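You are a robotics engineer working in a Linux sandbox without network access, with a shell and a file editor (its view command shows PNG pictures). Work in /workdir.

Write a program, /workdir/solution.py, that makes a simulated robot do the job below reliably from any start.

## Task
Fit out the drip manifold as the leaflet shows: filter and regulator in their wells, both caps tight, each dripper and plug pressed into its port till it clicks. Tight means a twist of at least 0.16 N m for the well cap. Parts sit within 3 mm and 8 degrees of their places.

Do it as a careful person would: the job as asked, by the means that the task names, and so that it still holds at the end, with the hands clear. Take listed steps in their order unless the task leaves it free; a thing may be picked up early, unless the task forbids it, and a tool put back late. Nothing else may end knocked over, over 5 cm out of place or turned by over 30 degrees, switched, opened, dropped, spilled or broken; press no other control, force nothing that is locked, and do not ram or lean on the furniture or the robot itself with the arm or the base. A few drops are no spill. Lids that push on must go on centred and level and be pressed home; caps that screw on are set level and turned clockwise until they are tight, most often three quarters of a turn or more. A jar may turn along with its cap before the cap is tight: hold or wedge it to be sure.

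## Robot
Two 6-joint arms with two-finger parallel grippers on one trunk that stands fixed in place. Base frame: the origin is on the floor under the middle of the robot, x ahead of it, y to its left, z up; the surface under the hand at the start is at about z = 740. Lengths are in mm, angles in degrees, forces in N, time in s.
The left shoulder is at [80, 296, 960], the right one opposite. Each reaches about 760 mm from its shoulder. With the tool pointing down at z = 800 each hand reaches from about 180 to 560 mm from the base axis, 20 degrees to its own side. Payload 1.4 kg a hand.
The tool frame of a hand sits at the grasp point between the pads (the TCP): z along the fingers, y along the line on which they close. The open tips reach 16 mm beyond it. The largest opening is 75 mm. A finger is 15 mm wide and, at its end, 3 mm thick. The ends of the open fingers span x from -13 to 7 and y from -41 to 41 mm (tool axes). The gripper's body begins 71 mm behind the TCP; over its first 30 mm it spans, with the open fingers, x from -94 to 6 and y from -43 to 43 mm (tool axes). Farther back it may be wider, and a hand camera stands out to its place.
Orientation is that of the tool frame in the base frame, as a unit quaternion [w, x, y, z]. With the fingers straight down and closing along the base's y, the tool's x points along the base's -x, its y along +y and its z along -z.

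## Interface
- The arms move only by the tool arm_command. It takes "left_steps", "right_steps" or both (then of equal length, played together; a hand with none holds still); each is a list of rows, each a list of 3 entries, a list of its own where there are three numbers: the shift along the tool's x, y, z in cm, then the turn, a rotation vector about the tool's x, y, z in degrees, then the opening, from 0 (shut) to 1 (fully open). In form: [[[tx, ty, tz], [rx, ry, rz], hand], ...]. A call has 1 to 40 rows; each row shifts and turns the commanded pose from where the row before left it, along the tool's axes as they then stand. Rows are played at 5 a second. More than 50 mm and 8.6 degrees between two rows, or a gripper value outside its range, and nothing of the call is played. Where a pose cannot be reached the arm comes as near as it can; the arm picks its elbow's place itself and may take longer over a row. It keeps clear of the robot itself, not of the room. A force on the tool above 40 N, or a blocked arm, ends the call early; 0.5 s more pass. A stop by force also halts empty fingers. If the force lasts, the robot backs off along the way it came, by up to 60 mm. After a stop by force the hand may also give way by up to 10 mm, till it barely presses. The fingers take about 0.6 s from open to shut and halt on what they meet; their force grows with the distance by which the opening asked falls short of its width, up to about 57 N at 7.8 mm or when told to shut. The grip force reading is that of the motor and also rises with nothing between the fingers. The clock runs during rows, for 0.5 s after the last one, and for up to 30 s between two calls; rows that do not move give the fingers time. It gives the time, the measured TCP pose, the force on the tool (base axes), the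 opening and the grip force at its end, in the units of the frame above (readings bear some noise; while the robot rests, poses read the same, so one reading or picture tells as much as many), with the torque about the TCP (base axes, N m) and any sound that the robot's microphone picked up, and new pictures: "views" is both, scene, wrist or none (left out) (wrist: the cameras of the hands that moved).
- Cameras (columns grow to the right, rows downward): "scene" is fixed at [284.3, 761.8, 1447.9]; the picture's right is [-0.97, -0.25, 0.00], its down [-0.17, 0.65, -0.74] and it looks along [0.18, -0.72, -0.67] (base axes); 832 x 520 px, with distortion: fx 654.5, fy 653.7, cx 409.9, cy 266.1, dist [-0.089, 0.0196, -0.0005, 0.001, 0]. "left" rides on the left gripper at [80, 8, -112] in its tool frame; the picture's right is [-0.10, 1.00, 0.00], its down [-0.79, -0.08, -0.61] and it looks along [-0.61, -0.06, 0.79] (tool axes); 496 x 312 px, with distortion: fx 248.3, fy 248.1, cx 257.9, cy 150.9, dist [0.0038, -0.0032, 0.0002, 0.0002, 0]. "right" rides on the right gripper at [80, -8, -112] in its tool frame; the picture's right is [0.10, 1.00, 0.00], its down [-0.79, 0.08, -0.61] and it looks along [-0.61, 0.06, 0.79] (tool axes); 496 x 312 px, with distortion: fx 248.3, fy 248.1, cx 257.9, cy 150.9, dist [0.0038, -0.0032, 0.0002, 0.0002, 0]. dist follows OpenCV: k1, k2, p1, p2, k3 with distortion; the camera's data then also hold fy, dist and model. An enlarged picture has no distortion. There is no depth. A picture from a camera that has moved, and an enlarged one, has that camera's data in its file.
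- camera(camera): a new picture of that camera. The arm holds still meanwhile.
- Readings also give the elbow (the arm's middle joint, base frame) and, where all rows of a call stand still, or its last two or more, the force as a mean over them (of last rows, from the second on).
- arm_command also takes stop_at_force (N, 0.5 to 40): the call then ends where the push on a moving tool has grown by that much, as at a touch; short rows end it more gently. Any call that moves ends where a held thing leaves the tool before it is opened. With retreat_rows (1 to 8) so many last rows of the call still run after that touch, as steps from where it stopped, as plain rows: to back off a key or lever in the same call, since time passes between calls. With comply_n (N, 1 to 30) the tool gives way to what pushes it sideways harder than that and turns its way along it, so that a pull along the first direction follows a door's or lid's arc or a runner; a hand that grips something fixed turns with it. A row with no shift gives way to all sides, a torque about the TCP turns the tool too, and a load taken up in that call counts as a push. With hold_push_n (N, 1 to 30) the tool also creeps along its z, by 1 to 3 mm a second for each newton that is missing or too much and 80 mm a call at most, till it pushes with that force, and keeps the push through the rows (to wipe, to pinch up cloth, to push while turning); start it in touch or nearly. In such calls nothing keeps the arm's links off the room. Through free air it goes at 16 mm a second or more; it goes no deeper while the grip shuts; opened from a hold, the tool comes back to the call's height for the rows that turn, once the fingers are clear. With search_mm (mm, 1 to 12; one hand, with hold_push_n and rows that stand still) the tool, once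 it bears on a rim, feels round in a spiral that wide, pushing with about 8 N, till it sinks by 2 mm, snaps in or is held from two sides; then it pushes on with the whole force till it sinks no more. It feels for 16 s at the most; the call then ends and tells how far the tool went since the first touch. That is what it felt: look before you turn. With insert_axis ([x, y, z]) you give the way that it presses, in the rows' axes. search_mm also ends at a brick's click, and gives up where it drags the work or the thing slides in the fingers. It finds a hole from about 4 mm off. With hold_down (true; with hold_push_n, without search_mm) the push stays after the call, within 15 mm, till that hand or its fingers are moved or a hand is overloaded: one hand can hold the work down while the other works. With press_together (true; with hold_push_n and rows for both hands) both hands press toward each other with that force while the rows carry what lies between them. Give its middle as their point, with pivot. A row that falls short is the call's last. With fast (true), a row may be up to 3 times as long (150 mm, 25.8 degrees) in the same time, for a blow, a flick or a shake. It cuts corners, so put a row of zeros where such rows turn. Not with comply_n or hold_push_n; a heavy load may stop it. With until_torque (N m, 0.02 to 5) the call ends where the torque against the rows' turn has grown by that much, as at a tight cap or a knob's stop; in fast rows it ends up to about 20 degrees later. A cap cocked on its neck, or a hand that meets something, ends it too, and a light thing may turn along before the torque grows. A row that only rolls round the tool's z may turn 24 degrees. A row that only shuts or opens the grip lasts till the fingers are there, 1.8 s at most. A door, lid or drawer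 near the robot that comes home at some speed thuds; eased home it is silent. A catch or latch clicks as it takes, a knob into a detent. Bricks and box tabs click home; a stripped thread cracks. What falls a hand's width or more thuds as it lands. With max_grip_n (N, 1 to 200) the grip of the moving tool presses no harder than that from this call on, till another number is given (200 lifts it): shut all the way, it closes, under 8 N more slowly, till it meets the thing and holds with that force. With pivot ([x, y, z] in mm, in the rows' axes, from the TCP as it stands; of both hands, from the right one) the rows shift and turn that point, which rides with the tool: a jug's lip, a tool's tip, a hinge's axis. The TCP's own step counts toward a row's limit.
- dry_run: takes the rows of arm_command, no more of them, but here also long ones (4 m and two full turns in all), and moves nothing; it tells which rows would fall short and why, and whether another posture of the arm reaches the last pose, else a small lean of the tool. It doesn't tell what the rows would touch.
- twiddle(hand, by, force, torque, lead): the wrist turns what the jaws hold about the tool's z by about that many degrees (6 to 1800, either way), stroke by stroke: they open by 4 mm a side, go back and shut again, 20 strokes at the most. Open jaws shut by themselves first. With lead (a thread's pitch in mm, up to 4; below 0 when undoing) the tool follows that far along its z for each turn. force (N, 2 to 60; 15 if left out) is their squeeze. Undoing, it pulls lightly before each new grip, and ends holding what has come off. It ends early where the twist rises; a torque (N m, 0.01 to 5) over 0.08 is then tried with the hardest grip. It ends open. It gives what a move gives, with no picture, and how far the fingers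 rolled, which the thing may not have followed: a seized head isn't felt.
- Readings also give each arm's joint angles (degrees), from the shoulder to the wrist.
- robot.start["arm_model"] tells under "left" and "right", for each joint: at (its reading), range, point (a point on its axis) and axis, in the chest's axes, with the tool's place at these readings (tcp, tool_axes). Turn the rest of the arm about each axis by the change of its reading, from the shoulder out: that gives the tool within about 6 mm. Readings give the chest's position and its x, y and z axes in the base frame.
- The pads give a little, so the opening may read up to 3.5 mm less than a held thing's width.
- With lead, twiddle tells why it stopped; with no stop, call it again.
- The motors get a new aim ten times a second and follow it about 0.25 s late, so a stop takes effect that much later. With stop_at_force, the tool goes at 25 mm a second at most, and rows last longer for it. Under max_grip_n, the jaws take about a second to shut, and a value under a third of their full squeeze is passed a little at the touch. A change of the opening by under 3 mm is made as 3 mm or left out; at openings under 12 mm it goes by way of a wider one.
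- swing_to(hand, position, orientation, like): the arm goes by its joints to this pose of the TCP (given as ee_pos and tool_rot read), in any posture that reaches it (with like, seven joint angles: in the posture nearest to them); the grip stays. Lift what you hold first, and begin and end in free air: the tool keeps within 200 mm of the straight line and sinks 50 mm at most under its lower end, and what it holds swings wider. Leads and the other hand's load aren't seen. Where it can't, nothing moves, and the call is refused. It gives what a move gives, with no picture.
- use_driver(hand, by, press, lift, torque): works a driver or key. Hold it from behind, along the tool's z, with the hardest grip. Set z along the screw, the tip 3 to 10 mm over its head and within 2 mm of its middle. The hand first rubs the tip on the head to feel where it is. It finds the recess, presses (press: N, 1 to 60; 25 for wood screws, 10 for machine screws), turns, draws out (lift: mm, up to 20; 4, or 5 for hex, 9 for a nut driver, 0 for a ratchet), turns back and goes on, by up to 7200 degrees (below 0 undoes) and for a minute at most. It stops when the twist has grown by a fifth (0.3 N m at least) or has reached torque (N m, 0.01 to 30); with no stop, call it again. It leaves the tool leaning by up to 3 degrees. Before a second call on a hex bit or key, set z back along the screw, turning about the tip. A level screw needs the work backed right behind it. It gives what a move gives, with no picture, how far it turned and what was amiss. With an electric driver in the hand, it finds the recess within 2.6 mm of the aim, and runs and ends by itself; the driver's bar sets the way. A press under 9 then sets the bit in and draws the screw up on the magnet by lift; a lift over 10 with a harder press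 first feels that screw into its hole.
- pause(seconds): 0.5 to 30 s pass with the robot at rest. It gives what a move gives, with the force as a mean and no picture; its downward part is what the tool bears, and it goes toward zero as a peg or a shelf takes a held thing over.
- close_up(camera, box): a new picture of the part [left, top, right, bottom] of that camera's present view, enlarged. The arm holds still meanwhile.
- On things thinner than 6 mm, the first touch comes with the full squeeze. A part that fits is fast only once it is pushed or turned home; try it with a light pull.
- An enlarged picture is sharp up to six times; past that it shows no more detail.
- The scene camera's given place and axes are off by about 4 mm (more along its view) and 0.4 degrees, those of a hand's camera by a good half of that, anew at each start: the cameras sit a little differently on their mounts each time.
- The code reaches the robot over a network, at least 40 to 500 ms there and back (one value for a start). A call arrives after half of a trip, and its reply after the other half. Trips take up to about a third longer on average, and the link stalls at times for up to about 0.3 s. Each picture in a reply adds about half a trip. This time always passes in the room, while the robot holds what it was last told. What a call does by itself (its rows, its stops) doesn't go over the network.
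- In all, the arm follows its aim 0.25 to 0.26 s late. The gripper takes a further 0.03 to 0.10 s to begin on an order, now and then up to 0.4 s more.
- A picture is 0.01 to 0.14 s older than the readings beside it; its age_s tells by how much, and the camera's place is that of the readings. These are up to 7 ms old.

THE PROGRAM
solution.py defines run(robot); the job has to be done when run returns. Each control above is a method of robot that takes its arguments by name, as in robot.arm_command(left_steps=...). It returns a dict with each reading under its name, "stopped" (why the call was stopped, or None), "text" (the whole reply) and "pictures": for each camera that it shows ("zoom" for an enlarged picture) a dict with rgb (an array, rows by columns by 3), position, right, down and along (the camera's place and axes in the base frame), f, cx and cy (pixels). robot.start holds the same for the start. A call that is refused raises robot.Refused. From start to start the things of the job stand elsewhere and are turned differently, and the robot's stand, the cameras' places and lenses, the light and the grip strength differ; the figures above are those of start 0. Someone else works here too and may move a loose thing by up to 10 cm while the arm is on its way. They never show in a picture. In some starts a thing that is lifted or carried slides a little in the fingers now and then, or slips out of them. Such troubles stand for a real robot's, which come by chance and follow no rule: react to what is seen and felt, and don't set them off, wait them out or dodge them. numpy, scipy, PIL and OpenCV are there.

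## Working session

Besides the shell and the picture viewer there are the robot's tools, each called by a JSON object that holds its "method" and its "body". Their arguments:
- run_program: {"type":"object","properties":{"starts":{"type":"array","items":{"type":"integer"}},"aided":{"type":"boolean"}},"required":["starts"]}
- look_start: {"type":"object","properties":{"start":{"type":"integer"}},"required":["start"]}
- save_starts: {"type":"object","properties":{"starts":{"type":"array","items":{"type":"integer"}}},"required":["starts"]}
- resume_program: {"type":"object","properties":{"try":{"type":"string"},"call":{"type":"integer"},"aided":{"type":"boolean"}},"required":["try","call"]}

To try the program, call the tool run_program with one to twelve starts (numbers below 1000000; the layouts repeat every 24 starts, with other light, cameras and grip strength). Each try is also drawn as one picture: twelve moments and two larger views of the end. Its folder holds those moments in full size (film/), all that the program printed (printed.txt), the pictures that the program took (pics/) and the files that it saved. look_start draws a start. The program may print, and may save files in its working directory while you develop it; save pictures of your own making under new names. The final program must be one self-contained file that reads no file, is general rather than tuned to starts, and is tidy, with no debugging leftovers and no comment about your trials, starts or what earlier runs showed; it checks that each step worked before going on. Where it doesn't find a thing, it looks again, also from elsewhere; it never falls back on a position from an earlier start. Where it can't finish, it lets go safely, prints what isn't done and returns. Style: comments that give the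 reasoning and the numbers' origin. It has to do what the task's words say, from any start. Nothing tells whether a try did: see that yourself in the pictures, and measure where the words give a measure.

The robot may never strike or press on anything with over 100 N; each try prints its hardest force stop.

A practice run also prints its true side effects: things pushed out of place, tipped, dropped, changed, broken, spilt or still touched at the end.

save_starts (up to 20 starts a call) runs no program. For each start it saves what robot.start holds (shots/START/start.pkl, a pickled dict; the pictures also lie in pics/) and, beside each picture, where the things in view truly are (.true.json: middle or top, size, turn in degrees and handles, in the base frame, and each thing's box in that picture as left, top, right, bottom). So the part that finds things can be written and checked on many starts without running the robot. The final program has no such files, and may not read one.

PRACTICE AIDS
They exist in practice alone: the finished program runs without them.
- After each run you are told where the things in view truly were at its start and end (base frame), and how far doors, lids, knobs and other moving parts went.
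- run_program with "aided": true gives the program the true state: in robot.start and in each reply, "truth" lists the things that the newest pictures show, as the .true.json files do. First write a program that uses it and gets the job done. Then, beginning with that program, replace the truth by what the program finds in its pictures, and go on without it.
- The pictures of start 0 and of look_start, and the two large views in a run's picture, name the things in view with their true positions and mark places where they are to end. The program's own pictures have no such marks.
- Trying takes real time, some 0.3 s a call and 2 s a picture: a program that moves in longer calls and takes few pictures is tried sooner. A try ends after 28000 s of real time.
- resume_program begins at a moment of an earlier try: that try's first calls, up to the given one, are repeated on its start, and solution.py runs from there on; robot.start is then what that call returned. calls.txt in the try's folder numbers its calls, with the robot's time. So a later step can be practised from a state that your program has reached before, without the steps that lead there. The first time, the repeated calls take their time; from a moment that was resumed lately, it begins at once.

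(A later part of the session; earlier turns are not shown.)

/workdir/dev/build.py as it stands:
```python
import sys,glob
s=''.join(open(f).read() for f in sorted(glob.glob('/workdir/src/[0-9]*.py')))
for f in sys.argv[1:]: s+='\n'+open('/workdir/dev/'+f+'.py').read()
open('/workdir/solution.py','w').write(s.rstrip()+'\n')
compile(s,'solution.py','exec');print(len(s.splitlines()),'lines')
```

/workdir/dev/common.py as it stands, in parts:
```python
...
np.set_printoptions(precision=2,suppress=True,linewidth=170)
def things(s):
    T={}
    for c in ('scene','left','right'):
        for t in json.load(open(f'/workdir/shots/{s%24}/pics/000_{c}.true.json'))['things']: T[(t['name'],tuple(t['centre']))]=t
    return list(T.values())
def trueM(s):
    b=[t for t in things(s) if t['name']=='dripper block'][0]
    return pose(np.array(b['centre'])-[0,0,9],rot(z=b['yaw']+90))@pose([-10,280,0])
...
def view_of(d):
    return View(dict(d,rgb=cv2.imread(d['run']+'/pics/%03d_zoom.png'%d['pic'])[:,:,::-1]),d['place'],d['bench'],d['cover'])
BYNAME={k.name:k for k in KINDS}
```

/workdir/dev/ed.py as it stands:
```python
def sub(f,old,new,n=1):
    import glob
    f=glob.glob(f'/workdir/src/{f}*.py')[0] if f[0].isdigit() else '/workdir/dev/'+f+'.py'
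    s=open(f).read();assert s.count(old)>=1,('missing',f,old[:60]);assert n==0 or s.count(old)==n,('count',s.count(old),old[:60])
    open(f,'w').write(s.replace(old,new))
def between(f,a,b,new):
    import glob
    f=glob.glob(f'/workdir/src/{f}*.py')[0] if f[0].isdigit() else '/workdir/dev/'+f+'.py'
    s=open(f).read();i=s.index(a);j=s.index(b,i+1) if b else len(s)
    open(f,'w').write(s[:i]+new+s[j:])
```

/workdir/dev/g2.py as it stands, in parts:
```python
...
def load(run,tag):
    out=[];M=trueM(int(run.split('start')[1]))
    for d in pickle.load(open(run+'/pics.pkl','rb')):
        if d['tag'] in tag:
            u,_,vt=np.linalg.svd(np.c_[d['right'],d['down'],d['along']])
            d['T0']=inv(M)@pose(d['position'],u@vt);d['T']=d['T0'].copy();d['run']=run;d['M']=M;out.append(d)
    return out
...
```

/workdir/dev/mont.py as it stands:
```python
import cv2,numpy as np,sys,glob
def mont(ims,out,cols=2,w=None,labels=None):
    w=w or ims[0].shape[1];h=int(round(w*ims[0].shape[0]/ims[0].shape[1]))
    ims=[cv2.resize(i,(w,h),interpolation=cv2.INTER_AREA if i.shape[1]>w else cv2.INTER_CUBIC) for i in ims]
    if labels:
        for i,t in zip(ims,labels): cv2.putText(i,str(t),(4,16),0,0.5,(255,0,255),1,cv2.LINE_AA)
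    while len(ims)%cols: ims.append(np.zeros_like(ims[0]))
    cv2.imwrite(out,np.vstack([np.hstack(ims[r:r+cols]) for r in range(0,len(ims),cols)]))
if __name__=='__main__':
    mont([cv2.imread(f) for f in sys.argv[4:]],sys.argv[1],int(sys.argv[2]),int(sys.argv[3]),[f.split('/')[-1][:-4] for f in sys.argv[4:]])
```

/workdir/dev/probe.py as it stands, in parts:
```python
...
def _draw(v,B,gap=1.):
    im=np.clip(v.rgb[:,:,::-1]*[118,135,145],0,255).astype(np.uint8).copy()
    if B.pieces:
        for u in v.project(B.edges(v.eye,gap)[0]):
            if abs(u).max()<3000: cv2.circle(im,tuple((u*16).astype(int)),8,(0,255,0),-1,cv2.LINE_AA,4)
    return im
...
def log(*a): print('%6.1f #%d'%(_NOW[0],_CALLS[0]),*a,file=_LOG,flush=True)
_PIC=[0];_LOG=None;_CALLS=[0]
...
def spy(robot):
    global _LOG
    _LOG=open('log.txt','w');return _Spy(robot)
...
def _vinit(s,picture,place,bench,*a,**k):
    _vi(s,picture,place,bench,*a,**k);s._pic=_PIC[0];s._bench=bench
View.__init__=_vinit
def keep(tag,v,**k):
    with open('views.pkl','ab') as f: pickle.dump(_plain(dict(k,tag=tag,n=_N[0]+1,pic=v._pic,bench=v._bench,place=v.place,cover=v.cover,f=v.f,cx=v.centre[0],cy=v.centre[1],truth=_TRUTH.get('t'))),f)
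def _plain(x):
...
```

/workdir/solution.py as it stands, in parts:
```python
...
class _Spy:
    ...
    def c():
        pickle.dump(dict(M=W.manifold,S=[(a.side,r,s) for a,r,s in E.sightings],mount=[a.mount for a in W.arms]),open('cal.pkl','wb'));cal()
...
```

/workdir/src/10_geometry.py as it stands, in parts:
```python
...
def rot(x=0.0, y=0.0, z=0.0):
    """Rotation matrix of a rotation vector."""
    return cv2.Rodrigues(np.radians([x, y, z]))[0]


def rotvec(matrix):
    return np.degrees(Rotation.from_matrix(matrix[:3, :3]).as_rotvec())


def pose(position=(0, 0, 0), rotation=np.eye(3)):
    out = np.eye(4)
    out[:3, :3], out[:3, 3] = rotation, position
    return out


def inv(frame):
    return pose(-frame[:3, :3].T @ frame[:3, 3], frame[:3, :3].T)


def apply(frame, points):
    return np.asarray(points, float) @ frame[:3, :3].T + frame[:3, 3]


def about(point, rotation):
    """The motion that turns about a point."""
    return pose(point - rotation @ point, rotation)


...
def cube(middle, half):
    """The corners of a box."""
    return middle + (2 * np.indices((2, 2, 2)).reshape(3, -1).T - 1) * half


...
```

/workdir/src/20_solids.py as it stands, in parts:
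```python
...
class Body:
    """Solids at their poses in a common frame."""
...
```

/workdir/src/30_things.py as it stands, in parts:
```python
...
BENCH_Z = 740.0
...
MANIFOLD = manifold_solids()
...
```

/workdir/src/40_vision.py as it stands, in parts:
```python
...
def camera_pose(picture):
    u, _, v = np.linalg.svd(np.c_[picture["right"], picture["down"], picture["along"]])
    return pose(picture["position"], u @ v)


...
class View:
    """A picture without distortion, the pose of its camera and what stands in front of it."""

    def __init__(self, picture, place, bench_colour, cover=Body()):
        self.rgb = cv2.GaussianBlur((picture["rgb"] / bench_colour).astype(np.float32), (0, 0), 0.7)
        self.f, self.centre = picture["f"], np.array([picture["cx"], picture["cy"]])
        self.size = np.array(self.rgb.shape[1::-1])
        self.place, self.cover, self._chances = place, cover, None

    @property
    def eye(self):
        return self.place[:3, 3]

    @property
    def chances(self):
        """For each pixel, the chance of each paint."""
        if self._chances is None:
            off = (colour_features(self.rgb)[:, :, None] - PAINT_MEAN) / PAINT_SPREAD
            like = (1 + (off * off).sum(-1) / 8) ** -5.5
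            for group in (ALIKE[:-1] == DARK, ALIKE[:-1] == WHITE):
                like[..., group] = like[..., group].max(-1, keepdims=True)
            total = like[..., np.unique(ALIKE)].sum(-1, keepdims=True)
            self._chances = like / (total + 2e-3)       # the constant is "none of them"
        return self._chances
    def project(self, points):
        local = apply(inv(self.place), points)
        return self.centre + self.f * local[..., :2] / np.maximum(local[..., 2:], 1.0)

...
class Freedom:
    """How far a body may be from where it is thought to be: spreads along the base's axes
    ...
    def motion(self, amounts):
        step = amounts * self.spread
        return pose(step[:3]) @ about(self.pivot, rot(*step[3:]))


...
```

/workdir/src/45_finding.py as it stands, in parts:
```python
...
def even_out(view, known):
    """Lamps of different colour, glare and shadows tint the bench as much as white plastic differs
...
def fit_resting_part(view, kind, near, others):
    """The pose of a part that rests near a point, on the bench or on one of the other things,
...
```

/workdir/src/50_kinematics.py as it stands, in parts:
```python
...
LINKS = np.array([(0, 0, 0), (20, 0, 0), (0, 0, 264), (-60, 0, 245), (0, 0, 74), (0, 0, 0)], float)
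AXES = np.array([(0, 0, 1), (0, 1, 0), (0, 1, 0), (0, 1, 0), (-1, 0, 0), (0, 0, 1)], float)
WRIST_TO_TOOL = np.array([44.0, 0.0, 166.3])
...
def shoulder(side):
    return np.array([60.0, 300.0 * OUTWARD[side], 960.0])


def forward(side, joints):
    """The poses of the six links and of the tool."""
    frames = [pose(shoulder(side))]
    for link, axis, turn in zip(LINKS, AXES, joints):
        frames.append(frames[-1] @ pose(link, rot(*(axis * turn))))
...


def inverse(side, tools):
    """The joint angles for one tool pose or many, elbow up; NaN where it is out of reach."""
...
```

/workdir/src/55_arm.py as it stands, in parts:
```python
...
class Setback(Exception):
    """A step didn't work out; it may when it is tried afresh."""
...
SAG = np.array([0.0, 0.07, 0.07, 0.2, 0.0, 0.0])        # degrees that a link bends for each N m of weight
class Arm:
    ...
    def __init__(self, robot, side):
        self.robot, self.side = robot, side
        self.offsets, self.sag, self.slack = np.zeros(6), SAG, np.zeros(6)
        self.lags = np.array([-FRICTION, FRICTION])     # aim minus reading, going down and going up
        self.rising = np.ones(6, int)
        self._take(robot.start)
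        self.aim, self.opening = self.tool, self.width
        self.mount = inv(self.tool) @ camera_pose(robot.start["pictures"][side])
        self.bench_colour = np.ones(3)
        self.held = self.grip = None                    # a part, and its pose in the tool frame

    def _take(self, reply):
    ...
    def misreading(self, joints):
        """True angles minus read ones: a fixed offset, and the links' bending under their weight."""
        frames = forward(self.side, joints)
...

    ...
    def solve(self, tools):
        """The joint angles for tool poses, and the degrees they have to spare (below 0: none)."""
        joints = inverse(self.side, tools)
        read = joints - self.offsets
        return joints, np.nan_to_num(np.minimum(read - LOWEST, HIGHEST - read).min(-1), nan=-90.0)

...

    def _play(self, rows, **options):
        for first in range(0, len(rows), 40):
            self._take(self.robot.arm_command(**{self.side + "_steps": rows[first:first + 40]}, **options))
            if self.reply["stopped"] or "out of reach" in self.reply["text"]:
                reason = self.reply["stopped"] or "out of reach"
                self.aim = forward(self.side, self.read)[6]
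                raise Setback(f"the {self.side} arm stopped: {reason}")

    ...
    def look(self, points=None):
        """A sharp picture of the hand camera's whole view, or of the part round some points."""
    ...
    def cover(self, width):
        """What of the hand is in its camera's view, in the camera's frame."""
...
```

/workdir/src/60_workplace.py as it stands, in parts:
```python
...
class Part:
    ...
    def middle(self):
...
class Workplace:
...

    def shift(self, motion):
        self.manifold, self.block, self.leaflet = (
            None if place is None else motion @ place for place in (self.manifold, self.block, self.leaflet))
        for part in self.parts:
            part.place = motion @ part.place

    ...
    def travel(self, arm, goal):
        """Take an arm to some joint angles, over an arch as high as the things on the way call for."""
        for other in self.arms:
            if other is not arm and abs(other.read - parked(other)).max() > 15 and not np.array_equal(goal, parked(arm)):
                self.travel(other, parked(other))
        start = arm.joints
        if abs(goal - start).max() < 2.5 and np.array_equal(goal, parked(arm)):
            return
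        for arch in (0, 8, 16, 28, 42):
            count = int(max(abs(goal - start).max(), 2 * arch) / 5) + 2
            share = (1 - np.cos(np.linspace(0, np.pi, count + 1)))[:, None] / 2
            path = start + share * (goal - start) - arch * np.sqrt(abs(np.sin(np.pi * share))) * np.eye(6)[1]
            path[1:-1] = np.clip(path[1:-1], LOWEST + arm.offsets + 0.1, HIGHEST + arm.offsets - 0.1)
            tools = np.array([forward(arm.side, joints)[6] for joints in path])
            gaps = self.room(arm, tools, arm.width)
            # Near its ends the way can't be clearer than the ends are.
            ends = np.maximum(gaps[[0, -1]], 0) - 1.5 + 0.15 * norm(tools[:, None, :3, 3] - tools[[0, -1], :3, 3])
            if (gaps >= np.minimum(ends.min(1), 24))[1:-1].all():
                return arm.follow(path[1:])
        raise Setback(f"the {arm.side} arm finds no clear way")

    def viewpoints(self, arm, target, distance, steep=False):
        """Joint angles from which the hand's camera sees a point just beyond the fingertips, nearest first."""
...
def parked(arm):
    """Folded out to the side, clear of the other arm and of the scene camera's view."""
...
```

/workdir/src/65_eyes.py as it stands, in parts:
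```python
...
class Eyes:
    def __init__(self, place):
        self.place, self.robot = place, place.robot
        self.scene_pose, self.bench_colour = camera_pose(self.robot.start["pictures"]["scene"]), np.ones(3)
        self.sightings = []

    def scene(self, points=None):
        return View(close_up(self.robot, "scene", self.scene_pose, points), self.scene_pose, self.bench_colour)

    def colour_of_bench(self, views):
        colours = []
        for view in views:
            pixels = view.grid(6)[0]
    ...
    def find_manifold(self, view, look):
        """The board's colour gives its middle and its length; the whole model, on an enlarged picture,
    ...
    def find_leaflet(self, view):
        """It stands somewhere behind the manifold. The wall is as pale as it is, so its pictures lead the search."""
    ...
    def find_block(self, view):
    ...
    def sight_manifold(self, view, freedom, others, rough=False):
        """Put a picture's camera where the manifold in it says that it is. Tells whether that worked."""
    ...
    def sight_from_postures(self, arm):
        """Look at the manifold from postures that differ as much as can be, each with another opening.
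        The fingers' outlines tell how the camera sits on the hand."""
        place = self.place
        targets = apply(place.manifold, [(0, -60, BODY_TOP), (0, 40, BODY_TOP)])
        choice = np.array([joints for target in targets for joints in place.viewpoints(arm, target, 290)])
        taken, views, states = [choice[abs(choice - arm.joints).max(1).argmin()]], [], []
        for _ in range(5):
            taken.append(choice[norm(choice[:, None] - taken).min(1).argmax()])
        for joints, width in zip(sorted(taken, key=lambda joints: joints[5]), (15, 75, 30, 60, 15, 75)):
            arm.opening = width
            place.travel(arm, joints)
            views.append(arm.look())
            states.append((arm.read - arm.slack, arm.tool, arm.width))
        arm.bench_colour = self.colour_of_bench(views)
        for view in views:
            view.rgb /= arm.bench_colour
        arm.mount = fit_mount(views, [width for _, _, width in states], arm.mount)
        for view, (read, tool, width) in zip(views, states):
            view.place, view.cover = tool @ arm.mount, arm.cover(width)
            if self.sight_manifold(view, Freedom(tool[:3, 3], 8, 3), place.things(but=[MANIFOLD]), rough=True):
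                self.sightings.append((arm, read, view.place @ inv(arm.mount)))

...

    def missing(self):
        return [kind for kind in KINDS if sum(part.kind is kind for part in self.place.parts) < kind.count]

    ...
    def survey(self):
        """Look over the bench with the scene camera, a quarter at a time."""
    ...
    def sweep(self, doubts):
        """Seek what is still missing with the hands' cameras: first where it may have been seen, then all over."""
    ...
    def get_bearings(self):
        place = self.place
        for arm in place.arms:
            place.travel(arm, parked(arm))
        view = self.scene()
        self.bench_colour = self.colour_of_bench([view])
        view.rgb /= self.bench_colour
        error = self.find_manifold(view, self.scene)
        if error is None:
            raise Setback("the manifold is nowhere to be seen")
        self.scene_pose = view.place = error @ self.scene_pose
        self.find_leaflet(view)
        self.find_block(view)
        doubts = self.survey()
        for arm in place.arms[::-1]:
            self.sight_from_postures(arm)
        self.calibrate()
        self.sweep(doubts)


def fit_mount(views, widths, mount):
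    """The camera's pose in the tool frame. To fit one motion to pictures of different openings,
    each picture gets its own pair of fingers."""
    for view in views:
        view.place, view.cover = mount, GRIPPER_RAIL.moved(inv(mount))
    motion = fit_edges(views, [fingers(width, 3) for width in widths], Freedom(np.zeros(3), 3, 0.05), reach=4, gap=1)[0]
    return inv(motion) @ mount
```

```bash
cd /workdir/dev && export OMP_NUM_THREADS=1 OPENBLAS_NUM_THREADS=1 && python - <<'E'
from ed import *
sub('probe',"s._pic=_PIC[0];","s._pic=picture['rgb'];")
sub('probe',"pic=v._pic,","pic=cv2.imencode('.png',v._pic)[1],")
sub('common',"cv2.imread(d['run']+'/pics/%03d_zoom.png'%d['pic'])[:,:,::-1]","cv2.imdecode(d['pic'],1)")
E
cat > t3.py <<'E'
from common import *
class R: pass
def fw(side,q,k,t):
    f=pose(shoulder(side))
    for i,(link,axis,turn) in enumerate(zip(LINKS,AXES,q)):
        f=f@pose(link+(t if i==k else 0),rot(*(axis*turn)))
    return f@pose(WRIST_TO_TOOL+(t if k==6 else 0))
for run in sys.argv[1:]:
    s=int(run.split('start')[1]);D=pickle.load(open(run+'/cal.pkl','rb'))
    r=R();r.start=pickle.load(open(f'/workdir/shots/{s%24}/start.pkl','rb'));W=Workplace(r)
    m=trueM(s)@inv(D['M'])
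    for a in W.arms:
        S=[(rd,m@sn) for b,rd,sn in D['S'] if b==a.side]
        if s==17: print(np.array([rd for rd,_ in S]).round())
        for k in (-1,0,1,2,3,4,5,6):
            def f(x):
                a.offsets=x[:6]*[1,2,2,3,2,3.5];a.sag=SAG*(1+.6*x[6:12]);c=pose(x[12:15]*.6,rot(*x[15:18]*.3))
                ms=[inv(sn)@fw(a.side,rd+a.misreading(rd),k,x[18:21]*10)@c for rd,sn in S]
                return np.r_[np.ravel([(e[:3,3]/.6,rotvec(e)/.2) for e in ms]),x]
            o=least_squares(f,np.zeros(21));f(o.x)
            print(s,a.side,k,'cost %.0f'%(2*o.cost),a.offsets,o.x[18:21]*10,'cam',o.x[12:15]*.6,o.x[15:18]*.3)
E
python t3.py ../runs/012_start{13,17}
```

```text
13 left -1 cost 239 [ 0.78  1.94 -1.83  1.71 -1.72  5.35] [0. 0. 0.] cam [-1.19  0.3   3.8 ] [-0.19  0.82 -0.02]
13 left 0 cost 77 [ 0.27 -1.41  0.07  1.98 -1.75  4.81] [10.2  -0.15 -7.62] cam [-1.29  0.06  0.9 ] [-0.27  0.83  0.02]
13 left 1 cost 203 [ 1.01  0.18  0.01  1.17 -1.75  5.51] [ 5.84 -1.67  0.65] cam [-1.1   0.23  4.45] [-0.18  0.81 -0.  ]
13 left 2 cost 211 [ 1.    0.85 -0.11  1.37 -1.72  5.53] [ 5.25 -1.69  3.06] cam [-1.11  0.23  4.53] [-0.16  0.79 -0.  ]
13 left 3 cost 203 [ 0.92 -0.01 -0.08  0.94 -1.75  5.43] [-3.78 -1.03  3.58] cam [-1.26  0.28  4.21] [-0.19  0.83 -0.01]
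13 left 4 cost 201 [ 0.8   3.95 -2.97  1.21 -1.65  5.37] [ 4.6  -0.4  -8.93] cam [-1.19  0.3   4.65] [-0.17  0.8  -0.02]
13 left 5 cost 108 [ 1.09  0.43  0.38  1.44 -1.66  5.6 ] [-7.83 -2.96  8.05] cam [-1.13  0.19  0.03] [-0.13  0.79  0.  ]
13 left 6 cost 171 [ 0.76  1.65 -1.85  1.91 -1.71  5.28] [-1.34  0.36  5.99] cam [-0.    0.    0.02] [-0.19  0.84  0.04]
13 right -1 cost 197 [-0.88  1.74 -1.45  1.55  0.74 -0.42] [0. 0. 0.] cam [-1.44 -0.38  3.97] [0.52 0.67 0.07]
13 right 0 cost 98 [-0.39 -1.59 -0.11  2.37  0.72 -0.  ] [  8.33   1.19 -10.79] cam [-1.78 -0.31  1.88] [0.6  0.7  0.06]
13 right 1 cost 172 [-0.94 -0.72 -0.24  1.94  0.74 -0.5 ] [ 4.85  0.59 -5.63] cam [-1.57 -0.53  4.19] [0.51 0.69 0.1 ]
13 right 2 cost 186 [-0.93  0.67 -0.17  1.5   0.74 -0.47] [4.54 0.49 1.49] cam [-1.43 -0.43  4.35] [0.51 0.63 0.08]
13 right 3 cost 180 [-0.95  0.51 -0.09  0.84  0.75 -0.49] [-3.1   0.62  1.72] cam [-1.52 -0.45  4.28] [0.51 0.67 0.08]
13 right 4 cost 188 [-0.94  1.41 -0.94  1.45  0.74 -0.47] [-1.67  0.52 -0.2 ] cam [-1.45 -0.43  4.35] [0.51 0.64 0.08]
13 right 5 cost 70 [-1.08  0.34 -0.13  1.42  0.56 -0.62] [-3.55  2.8   7.45] cam [-1.28 -0.57  0.03] [0.43 0.66 0.1 ]
13 right 6 cost 122 [-0.88  1.28 -1.27  1.6   0.74 -0.34] [-1.55 -0.51  6.21] cam [-0.01 -0.    0.02] [ 0.53  0.69 -0.  ]
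[[ -53.   48.   63.   75.   40. -101.]
 [  -8.   35.   82.   58.  -29.  -99.]
 [ -44.   10.  128.    2.    9.  -11.]
 [ -29.   47.   49.   83.   -1.    1.]
 [  -3.   33.   92.   52.  -40.   86.]
 [ -56.   48.   55.   73.   30.   96.]]
17 left -1 cost 389 [ 1.1   2.87 -3.16  3.23 -0.33  0.8 ] [0. 0. 0.] cam [-0.46  0.19  3.48] [ 0.07  0.45 -0.03]
17 left 0 cost 59 [ 0.6  -1.09  0.24  2.65 -0.36  0.29] [12.9  -2.64 -5.23] cam [-0.37 -0.01  0.13] [-0.02  0.46  0.  ]
17 left 1 cost 237 [ 1.28 -0.64  0.87  1.84 -0.37  0.88] [11.49 -1.19  2.37] cam [-0.14  0.05  4.89] [ 0.07  0.45 -0.  ]
17 left 2 cost 262 [ 1.26  1.21 -0.08  2.43 -0.33  0.89] [ 7.   -1.13  6.92] cam [-0.23  0.04  5.11] [ 0.09  0.39 -0.  ]
17 left 3 cost 265 [ 1.14 -0.92  0.13  1.92 -0.39  0.76] [-5.93 -0.07  7.07] cam [-0.55  0.14  4.38] [ 0.04  0.5  -0.02]
17 left 4 cost 253 [ 1.02  4.47 -3.27  2.3  -0.3   0.72] [  1.61   0.55 -11.93] cam [-0.41  0.19  5.3 ] [ 0.07  0.41 -0.03]
17 left 5 cost 143 [ 1.41  0.52  0.62  2.56 -0.24  1.04] [-12.53  -3.24   8.6 ] cam [-0.36  0.08  0.03] [ 0.14  0.39 -0.01]
17 left 6 cost 336 [ 1.09  2.61 -3.21  3.4  -0.32  0.75] [-0.43  0.28  5.34] cam [-0.    0.    0.02] [0.07 0.46 0.01]
[[ 53.  40.  72.  63. -31. -98.]
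 [ 11.  47.  65.  71.  39. -96.]
 [ 29.   6. 134.   1.  10. -13.]
 [ 36.  37.  68.  64.  -1.   7.]
 [ 58.  45.  70.  63. -40.  88.]
 [ 16.  36.  78.  56.  28. 109.]]
17 right -1 cost 569 [-2.1   4.56 -4.54  5.49  1.61  0.86] [0. 0. 0.] cam [-0.63 -0.59  5.64] [-0.33  0.53  0.12]
17 right 0 cost 56 [-0.75 -1.21  0.71  4.06  1.58  2.14] [20.81  0.22 -6.  ] cam [-0.8  -0.01  1.03] [-0.14  0.62  0.02]
17 right 1 cost 404 [-1.91  0.01  0.7   3.44  1.62  1.04] [14.31 -1.71  3.44] cam [-0.6  -0.54  6.99] [-0.31  0.59  0.11]
17 right 2 cost 457 [-1.95  1.69 -0.46  4.61  1.6   0.96] [11.65 -1.31  6.55] cam [-0.76 -0.64  7.15] [-0.31  0.49  0.13]
17 right 3 cost 416 [-1.87 -0.13  0.15  3.24  1.63  1.09] [-9.62 -2.03  8.4 ] cam [-0.9  -0.56  6.4 ] [-0.31  0.64  0.11]
17 right 4 cost 459 [-1.96  2.1  -0.88  4.56  1.61  0.96] [-11.48  -1.28   1.25] cam [-0.77 -0.64  7.17] [-0.3   0.5   0.13]
17 right 5 cost 211 [-2.21  0.8   0.29  4.54  1.51  0.74] [-15.53   1.07  12.34] cam [-0.5  -0.67  0.04] [-0.37  0.5   0.13]
17 right 6 cost 429 [-2.11  4.09 -4.61  5.8   1.61  0.97] [-0.46 -0.78  8.81] cam [-0.   -0.    0.03] [-0.34  0.54  0.01]
```

```bash
cd /workdir/dev && export OMP_NUM_THREADS=1 OPENBLAS_NUM_THREADS=1 && cat > t3.py <<'E'
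from common import *
class R: pass
DATA=[]
for run in sys.argv[1:]:
    s=int(run.split('start')[1]);D=pickle.load(open(run+'/cal.pkl','rb'))
    r=R();r.start=pickle.load(open(f'/workdir/shots/{s%24}/start.pkl','rb'));W=Workplace(r)
    m=trueM(s)@inv(D['M'])
    for a,mo in zip(W.arms,D['mount']): DATA.append((s,a,[(rd,m@sn) for b,rd,sn in D['S'] if b==a.side]));print(s,a.side,'mount',mo[:3,3],'given',a.mount[:3,3],rotvec(a.mount))
for name,ct,cr,bt,sg in (('plain',.3,.3,0,.6),('camt',4,.6,0,.6),('camt+tilt',4,.6,.5,.6),('sag',.3,.6,0,3)):
  print(name)
  for s,a,S in DATA:
    def f(x):
        a.offsets=x[:6]*[1,2,2,3,2,3.5];a.sag=SAG*(1+sg*x[6:12]);c=pose(x[12:15]*ct,rot(*x[15:18]*cr))
        B=pose(x[18:21]*15)@about(shoulder(a.side),rot(*x[21:23]*bt))
        ms=[inv(sn)@B@forward(a.side,rd+a.misreading(rd))[6]@c for rd,sn in S]
        return np.r_[np.ravel([(e[:3,3]/.6,rotvec(e)/.2) for e in ms]),x]
    o=least_squares(f,np.zeros(23));f(o.x);x=o.x
    print(' ',s,a.side[0],'cost %.0f'%(2*o.cost),a.offsets,a.sag[1:4],'base',x[18:21]*15,x[21:23]*bt,'cam',x[12:15]*ct,x[15:18]*cr)
E
python t3.py ../runs/012_start{4,13,17}
```

```text
4 left mount [  80.24   10.15 -116.24] given [  81.2     8.65 -117.35] [-28.43 -32.38  91.46]
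4 right mount [  79.56   -8.37 -113.56] given [  79.77   -8.47 -114.08] [-30.84 -28.38  80.85]
13 left mount [  84.48    8.68 -116.21] given [  80.5     8.14 -114.95] [-28.86 -32.04  91.54]
13 right mount [  82.07   -9.14 -113.48] given [  80.14   -8.98 -114.31] [-31.45 -27.81  81.07]
17 left mount [  80.31    6.61 -113.38] given [  80.5     7.91 -114.83] [-28.75 -32.06  91.44]
17 right mount [  80.14   -9.93 -113.88] given [  79.94   -8.51 -113.86] [-30.81 -28.34  80.93]
plain
  4 l cost 37 [ 0.37  0.32 -0.83 -0.51 -0.24 -0.11] [0.07 0.07 0.21] base [-0.08 -0.85 -0.16] [0. 0.] cam [-0.2  -0.07  0.16] [-0.29  0.34  0.05]
  4 r cost 36 [-0.25 -1.08  0.06  1.31  0.79  1.15] [0.07 0.07 0.22] base [ 8.11 -1.73 -3.93] [0. 0.] cam [-0.4   0.16  0.16] [-0.47  0.5  -0.11]
  13 l cost 88 [ 0.26 -1.66  0.08  2.07 -1.74  4.81] [0.11 0.07 0.28] base [10.74 -0.33 -8.63] [0. 0.] cam [-0.89  0.03  0.33] [-0.27  0.84  0.02]
  13 r cost 126 [-0.43 -2.13 -0.2   2.75  0.71 -0.12] [0.13 0.06 0.16] base [  8.99   2.24 -13.97] [0. 0.] cam [-1.23 -0.17  0.72] [0.59 0.72 0.13]
  17 l cost 59 [ 0.59 -1.15  0.25  2.66 -0.35  0.28] [0.08 0.09 0.33] base [13.03 -2.67 -5.4 ] [0. 0.] cam [-0.25 -0.01  0.05] [-0.02  0.46  0.01]
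  17 r cost 60 [-0.74 -1.56  0.81  4.15  1.58  2.15] [0.08 0.08 0.15] base [21.54  0.66 -7.36] [0. 0.] cam [-0.57  0.    0.36] [-0.14  0.63  0.01]
camt
  4 l cost 25 [ 0.32  1.09 -0.99 -1.22 -0.36 -0.1 ] [0.07 0.07 0.21] base [-1.44  3.88  3.8 ] [0. 0.] cam [-2.58 -0.66  1.5 ] [-0.45  0.53  0.01]
  4 r cost 27 [-0.23 -0.83 -0.06  1.27  0.79  1.03] [0.06 0.07 0.24] base [ 7.4  -1.92 -2.99] [0. 0.] cam [-0.63  0.37  0.88] [-0.49  0.52  0.02]
  13 l cost 59 [ 0.27 -0.85  0.02  1.71 -1.74  4.71] [0.07 0.07 0.31] base [ 8.99  0.38 -4.68] [0. 0.] cam [-1.41  0.18  2.38] [-0.28  0.88  0.14]
  13 r cost 59 [-0.33 -0.6  -0.11  1.78  0.73  0.1 ] [0.06 0.07 0.23] base [ 6.96 -0.65 -4.96] [0. 0.] cam [-1.91 -0.41  4.19] [0.65 0.73 0.01]
  17 l cost 56 [ 0.59 -1.11  0.25  2.65 -0.36  0.28] [0.08 0.09 0.34] base [12.9  -2.62 -5.31] [0. 0.] cam [-0.44 -0.01  0.19] [-0.02  0.48  0.01]
  17 r cost 42 [-0.75 -0.57  0.49  3.88  1.58  2.09] [0.04 0.07 0.21] base [19.45 -0.7  -3.16] [0. 0.] cam [-0.82 -0.01  2.54] [-0.15  0.64  0.06]
camt+tilt
  4 l cost 22 [ 0.33  0.79 -0.88 -0.98 -0.63 -0.34] [0.05 0.07 0.21] base [-1.07  3.18  1.79] [ 0.35 -0.27] cam [-2.43 -0.48  1.6 ] [-0.4   0.52 -0.  ]
  4 r cost 14 [-0.14  0.14 -0.2   1.31  0.73  1.14] [0.04 0.07 0.23] base [ 6.88 -2.38 -3.73] [ 0.12 -0.75] cam [-0.6   0.34  0.68] [-0.49  0.54  0.03]
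  13 l cost 20 [ 0.23 -0.02  0.09  1.6  -2.04  4.56] [0.04 0.07 0.21] base [ 9.15  0.87 -5.01] [ 0.22 -0.75] cam [-1.49  0.21  2.07] [-0.24  0.9   0.13]
  13 r cost 15 [-0.21 -0.26  0.    1.64  1.1   0.38] [0.06 0.06 0.19] base [ 7.63 -1.68 -4.43] [-0.32 -0.64] cam [-1.99 -0.41  4.17] [0.6  0.74 0.02]
  17 l cost 18 [ 0.52 -0.28  0.35  2.47 -0.62  0.11] [0.05 0.08 0.25] base [12.89 -1.83 -4.68] [ 0.18 -0.7 ] cam [-0.43  0.    0.25] [0.02 0.51 0.  ]
  17 r cost 25 [-0.67 -0.58  0.5   3.93  1.82  2.26] [0.04 0.07 0.21] base [20.06 -1.22 -3.72] [-0.32 -0.28] cam [-0.84  0.02  2.34] [-0.18  0.63  0.07]
sag
  4 l cost 34 [ 0.28  0.07 -0.62 -0.7  -0.36 -0.3 ] [0.08 0.06 0.34] base [ 1.1  -0.05 -1.18] [0. 0.] cam [-0.21 -0.06  0.16] [-0.47  0.47  0.18]
  4 r cost 31 [-0.27 -1.22  0.28  1.39  0.79  1.28] [0.08 0.01 0.3 ] base [ 8.21 -1.59 -4.39] [0. 0.] cam [-0.41  0.1   0.15] [-0.5   0.53 -0.27]
  13 l cost 75 [ 0.25 -2.62  0.02  2.66 -1.69  4.7 ] [0.18 0.   0.86] base [ 11.12  -0.58 -12.18] [0. 0.] cam [-0.93  0.01  0.26] [-0.27  0.88  0.1 ]
  13 r cost 114 [-0.42 -2.67  0.65  2.86  0.72 -0.29] [ 0.16 -0.09  0.1 ] base [  9.46   2.55 -15.35] [0. 0.] cam [-1.21 -0.1   0.64] [0.63 0.79 0.31]
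  17 l cost 50 [ 0.62 -1.86 -0.81  3.08 -0.32  0.29] [0.13 0.24 0.81] base [12.97 -3.08 -7.76] [0. 0.] cam [-0.27  0.    0.06] [-0.01  0.47  0.  ]
  17 r cost 55 [-0.74 -1.31  0.58  3.9   1.58  2.13] [ 0.06  0.18 -0.14] base [21.67  0.74 -6.15] [0. 0.] cam [-0.52  0.01  0.32] [-0.15  0.68  0.04]
```

```bash
cd /workdir/dev && export OMP_NUM_THREADS=1 OPENBLAS_NUM_THREADS=1 && python - <<'E'
from ed import *
sub('55','''        self.aim, self.opening = self.tool, self.width
        self.mount = inv(self.tool) @ camera_pose(robot.start["pictures"][side])
''','''        self.aim, self.opening = forward(side, self.read)[6], self.width
        self.mount = inv(self.aim) @ camera_pose(robot.start["pictures"][side])
''')
sub('55','''        self.offsets, self.sag, self.slack = np.zeros(6), SAG, np.zeros(6)
''','''        self.base, self.offsets, self.sag, self.slack = np.eye(4), np.zeros(6), SAG, np.zeros(6)
''')
sub('55','''    @property
    def tool(self):
        return forward(self.side, self.joints)[6]
''','''    @property
    def tool(self):
        return self.tool_at(self.joints)

    def tool_at(self, joints):
        return self.base @ forward(self.side, joints)[6]
''')
sub('55','joints = inverse(self.side, tools)','joints = inverse(self.side, inv(self.base) @ tools)')
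sub('55','''    def _play(self, rows''','''    def reset_aim(self):
        """Rows only shift the aim, so after a stop it is no longer known. In free air, set it outright."""
        self.aim = forward(self.side, self.read + self.lags.mean(0))[6]
        self._take(self.robot.swing_to(
            hand=self.side, position=self.aim[:3, 3].tolist(), like=list(self.reply[self.side + "_joint angles"]),
            orientation=np.roll(Rotation.from_matrix(self.aim[:3, :3]).as_quat(), 1).tolist()))

    def _play(self, rows''')
between('60','    def shift(self','    def things(','')
sub('60','forward(arm.side, joints)[6] for','arm.tool_at(joints) for')
between('65','        for view, (read, tool, width) in zip(views, states):','    def missing(','''        sightings = []
        for view, (read, tool, width) in zip(views, states):
            view.place, view.cover = tool @ arm.mount, arm.cover(width)
            if self.sight_manifold(view, Freedom(tool[:3, 3], 10, 3), place.things(but=[MANIFOLD]), rough=True):
                sightings.append((read, view.place @ inv(arm.mount)))
        calibrate(arm, sightings)

''')
sub('65','''        self.sightings = []
''','')
between('65','        for arm in place.arms:\n            place.travel(arm, parked(arm))\n        view = self.scene()','def fit_mount','''        for arm in place.arms:
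            arm.reset_aim()
            place.travel(arm, parked(arm))
        view = self.scene(cube(np.array([480, -50, BENCH_Z]), np.array([200, 480, 0])))
        self.bench_colour = self.colour_of_bench([view])
        view.rgb /= self.bench_colour
        error = self.find_manifold(view, self.scene)
        if error is None:
            raise Setback("the manifold is nowhere to be seen")
        self.scene_pose = error @ self.scene_pose
        self.find_leaflet(self.scene(apply(place.manifold, cube(np.array([300, 0, 130]), np.array([150, 380, 130])))))
        self.find_block(self.scene(apply(place.manifold, cube(np.array([0, -280, 0]), np.array([220, 180, 0])))))
        doubts = self.survey()
        for arm in place.arms[::-1]:
            self.sight_from_postures(arm)
        self.sweep(doubts)


def calibrate(arm, sightings):
    """Find the errors of the arm's base, joints and camera with which its readings give the poses that were seen.
    The spreads are the errors to be expected; the fingers have already fixed the camera's shift."""
    base, mount = Freedom(shoulder(arm.side), 15, 0.6), Freedom(np.zeros(3), 0.6, 0.3)

    def misfit(unknowns):
        at_base, offsets, sag, at_camera = unknowns.reshape(4, 6)
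        arm.base, arm.offsets, arm.sag = base.motion(at_base), offsets * (0.5, 1, 1, 3, 2, 3.5), SAG * (1 + 0.5 * sag)
        misses = [inv(seen) @ arm.tool_at(read + arm.misreading(read)) @ mount.motion(at_camera) for read, seen in sightings]
        # The play in the joints leaves about 0.6 mm and 0.2 degrees unexplained; a miss far beyond that counts less.
        misses = np.ravel([(miss[:3, 3] / 0.6, rotvec(miss) / 0.2) for miss in misses])
        return np.r_[misses / (1 + (misses / 4) ** 2) ** 0.25, unknowns]

    best = least_squares(misfit, np.zeros(24)).x
    misfit(best)
    arm.mount = mount.motion(best[18:]) @ arm.mount


''')
E
cat > x4.py <<'E'
_fm=fit_mount
def fit_mount(views,widths,mount):
    m=_fm(views,widths,mount);log('mount',m[:3,3]-mount[:3,3],_Q[0])
    for v,w in zip(views,widths): keep('fing',v,w=w,mount=mount,got=m)
    return m
_cal=calibrate
def calibrate(a,S):
    m=a.mount;_cal(a,S);c=a.mount@inv(m)
    res=np.array([np.r_[x[:3,3],rotvec(x)] for x in [inv(sn)@a.tool_at(rd+a.misreading(rd))@c for rd,sn in S]])
    log('cal',len(S),a.offsets,'cam',c[:3,3],rotvec(c),'rms',np.sqrt((res**2).mean(0)))
    pickle.dump(dict(S=S,mount=m),open('cal_%s.pkl'%a.side,'wb'))
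def run(robot):
    robot=spy(robot);W=Workplace(robot);E=Eyes(W);t0=_t.process_time()
    E.sweep=lambda d:None
    E.get_bearings()
    log('cpu',_t.process_time()-t0,'parts',len(W.parts),'manifold',W.manifold[:3,3],rotvec(W.manifold),'block',W.block[:3,3],'leaflet',apply(W.leaflet,[74,0,128]))
    v=E.scene(apply(W.leaflet@pose(rotation=rot(y=30)),cube(np.array([0,0,148.]),np.array([1,215,152]))))
    src=v.project(apply(W.leaflet@pose(rotation=rot(y=30)),[[0,210,297],[0,-210,297],[0,-210,0],[0,210,0]]))
    cv2.imwrite('leaflet.jpg',cv2.warpPerspective(_draw(v,Body()),cv2.getPerspectiveTransform(np.float32(src),np.float32([[0,0],[840,0],[840,594],[0,594]])),(840,594)))
    for a in W.arms[::-1]:
      for p in W.parts:
        if (p.middle[1]>0)!=(a.side=='left') or 'dripper' in p.kind.name:continue
        V=W.viewpoints(a,p.middle,200)
        if not V: log('no view',p.middle);continue
        for j in (V[0],V[len(V)//2]):
          W.travel(a,j);v=even_out(a.look(cube(p.middle,p.kind.height*.5+14)),W.things());fit_resting_part(v,p.kind,p.middle,W.things([p]))
E
python build.py x0 probe x4
```

```text
1314 lines
```

{"method": "run_program", "body": {"starts": [8,13,21], "aided": true}}

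```text
start 8: the program ran to its end; ended at 194 s after 76 calls; force stops 0; side effects: none; picture: runs/013_start8/film.png
truly, at the start (base frame, mm): mesh filter middle [520.0, 206.0, 767.0], turned 95.0 degrees; pressure regulator middle [610.0, 78.0, 767.0], turned -91.0 degrees; well cap middle [607.0, -189.0, 756.0], turned 1.0 degrees; well cap middle [587.0, 162.0, 756.0], turned 27.0 degrees; red dripper middle [596.0, -482.0, 751.0], turned -162.0 degrees; blue dripper middle [352.0, -402.0, 751.0], turned 134.0 degrees; blanking plug middle [297.0, -265.0, 749.0], turned 161.0 degrees; green dripper middle [569.0, -95.0, 751.0], turned 159.0 degrees; green dripper middle [436.0, -485.0, 751.0], turned -100.0 degrees; blanking plug middle [492.0, -547.0, 749.0], turned 77.0 degrees; red dripper middle [377.0, -305.0, 751.0], turned -123.0 degrees; blue dripper middle [608.0, -361.0, 751.0], turned 164.0 degrees; dripper block middle [490.0, -380.0, 749.0], turned -90.0 degrees
truly, at the end (base frame, mm): mesh filter middle [520.0, 206.0, 767.0], turned 95.0 degrees; pressure regulator middle [610.0, 78.0, 767.0], turned -91.0 degrees; well cap middle [607.0, -189.0, 756.0], turned 1.0 degrees; well cap middle [587.0, 162.0, 756.0], turned 27.0 degrees; red dripper middle [596.0, -482.0, 751.0], turned -162.0 degrees; blue dripper middle [352.0, -402.0, 751.0], turned 134.0 degrees; blanking plug middle [297.0, -265.0, 749.0], turned 161.0 degrees; green dripper middle [569.0, -95.0, 751.0], turned 159.0 degrees; green dripper middle [436.0, -485.0, 751.0], turned -100.0 degrees; blanking plug middle [492.0, -547.0, 749.0], turned 77.0 degrees; red dripper middle [377.0, -305.0, 751.0], turned -123.0 degrees; blue dripper middle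 [608.0, -361.0, 751.0], turned 164.0 degrees; leaflet middle [765.0, -2.0, 873.0], turned -84.0 degrees

start 13: the program ran to its end; ended at 175 s after 80 calls; force stops 0; side effects: none; picture: runs/013_start13/film.png
truly, at the start (base frame, mm): mesh filter middle [641.0, 283.0, 767.0], turned 27.0 degrees; pressure regulator middle [380.0, 393.0, 767.0], turned 116.0 degrees; well cap middle [292.0, 220.0, 756.0], turned 89.0 degrees; well cap middle [371.0, 319.0, 756.0], turned 49.0 degrees; red dripper middle [329.0, 91.0, 751.0], turned -33.0 degrees; blue dripper middle [417.0, -290.0, 751.0], turned 104.0 degrees; blanking plug middle [682.0, -47.0, 749.0], turned 155.0 degrees; green dripper middle [492.0, -280.0, 751.0], turned -9.0 degrees; green dripper middle [581.0, 4.0, 751.0], turned 94.0 degrees; blanking plug middle [335.0, -212.0, 749.0], turned 99.0 degrees; red dripper middle [624.0, -188.0, 751.0], turned 52.0 degrees; blue dripper middle [392.0, 89.0, 751.0], turned -60.0 degrees; dripper block middle [490.0, -180.0, 749.0], turned -90.0 degrees
truly, at the end (base frame, mm): mesh filter middle [641.0, 283.0, 767.0], turned 27.0 degrees; pressure regulator middle [380.0, 393.0, 767.0], turned 116.0 degrees; well cap middle [292.0, 220.0, 756.0], turned 89.0 degrees; well cap middle [371.0, 319.0, 756.0], turned 49.0 degrees; red dripper middle [329.0, 91.0, 751.0], turned -33.0 degrees; blue dripper middle [417.0, -290.0, 751.0], turned 104.0 degrees; blanking plug middle [682.0, -47.0, 749.0], turned 155.0 degrees; green dripper middle [492.0, -280.0, 751.0], turned -9.0 degrees; green dripper middle [581.0, 4.0, 751.0], turned 94.0 degrees; blanking plug middle [335.0, -212.0, 749.0], turned 99.0 degrees;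 red dripper middle [624.0, -188.0, 751.0], turned 52.0 degrees; blue dripper middle [392.0, 89.0, 751.0], turned -60.0 degrees

start 21: the program ran to its end; ended at 182 s after 69 calls; force stops 0; side effects: none; picture: runs/013_start21/film.png
truly, at the start (base frame, mm): mesh filter middle [337.0, 314.0, 767.0], turned 20.0 degrees; pressure regulator middle [642.0, 135.0, 767.0], turned 131.0 degrees; well cap middle [654.0, 22.0, 756.0], turned 156.0 degrees; well cap middle [280.0, 29.0, 756.0], turned 36.0 degrees; red dripper middle [349.0, -123.0, 751.0], turned -109.0 degrees; blue dripper middle [594.0, -249.0, 751.0], turned 96.0 degrees; blanking plug middle [204.0, -366.0, 749.0], turned 163.0 degrees; green dripper middle [376.0, -29.0, 751.0], turned 41.0 degrees; green dripper middle [634.0, -292.0, 751.0], turned 146.0 degrees; blanking plug middle [747.0, -338.0, 749.0], turned -119.0 degrees; red dripper middle [529.0, -294.0, 753.0], turned -150.0 degrees; blue dripper middle [605.0, -180.0, 751.0], turned -159.0 degrees; dripper block middle [490.0, -380.0, 749.0], turned -90.0 degrees
truly, at the end (base frame, mm): mesh filter middle [337.0, 314.0, 767.0], turned 20.0 degrees; pressure regulator middle [642.0, 135.0, 767.0], turned 131.0 degrees; well cap middle [654.0, 22.0, 756.0], turned 156.0 degrees; well cap middle [280.0, 29.0, 756.0], turned 36.0 degrees; red dripper middle [349.0, -123.0, 751.0], turned -109.0 degrees; blue dripper middle [594.0, -249.0, 751.0], turned 96.0 degrees; blanking plug middle [141.0, -451.0, 749.0], turned 160.0 degrees; green dripper middle [376.0, -29.0, 751.0], turned 41.0 degrees; green dripper middle [634.0, -292.0, 751.0], turned 146.0 degrees; blanking plug middle [747.0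, -338.0, 749.0], turned -119.0 degrees; red dripper middle [529.0, -294.0, 753.0], turned -150.0 degrees; blue dripper middle [605.0, -180.0, 751.0], turned -159.0 degrees; leaflet middle [832.0, -68.0, 873.0], turned -90.0 degrees
```

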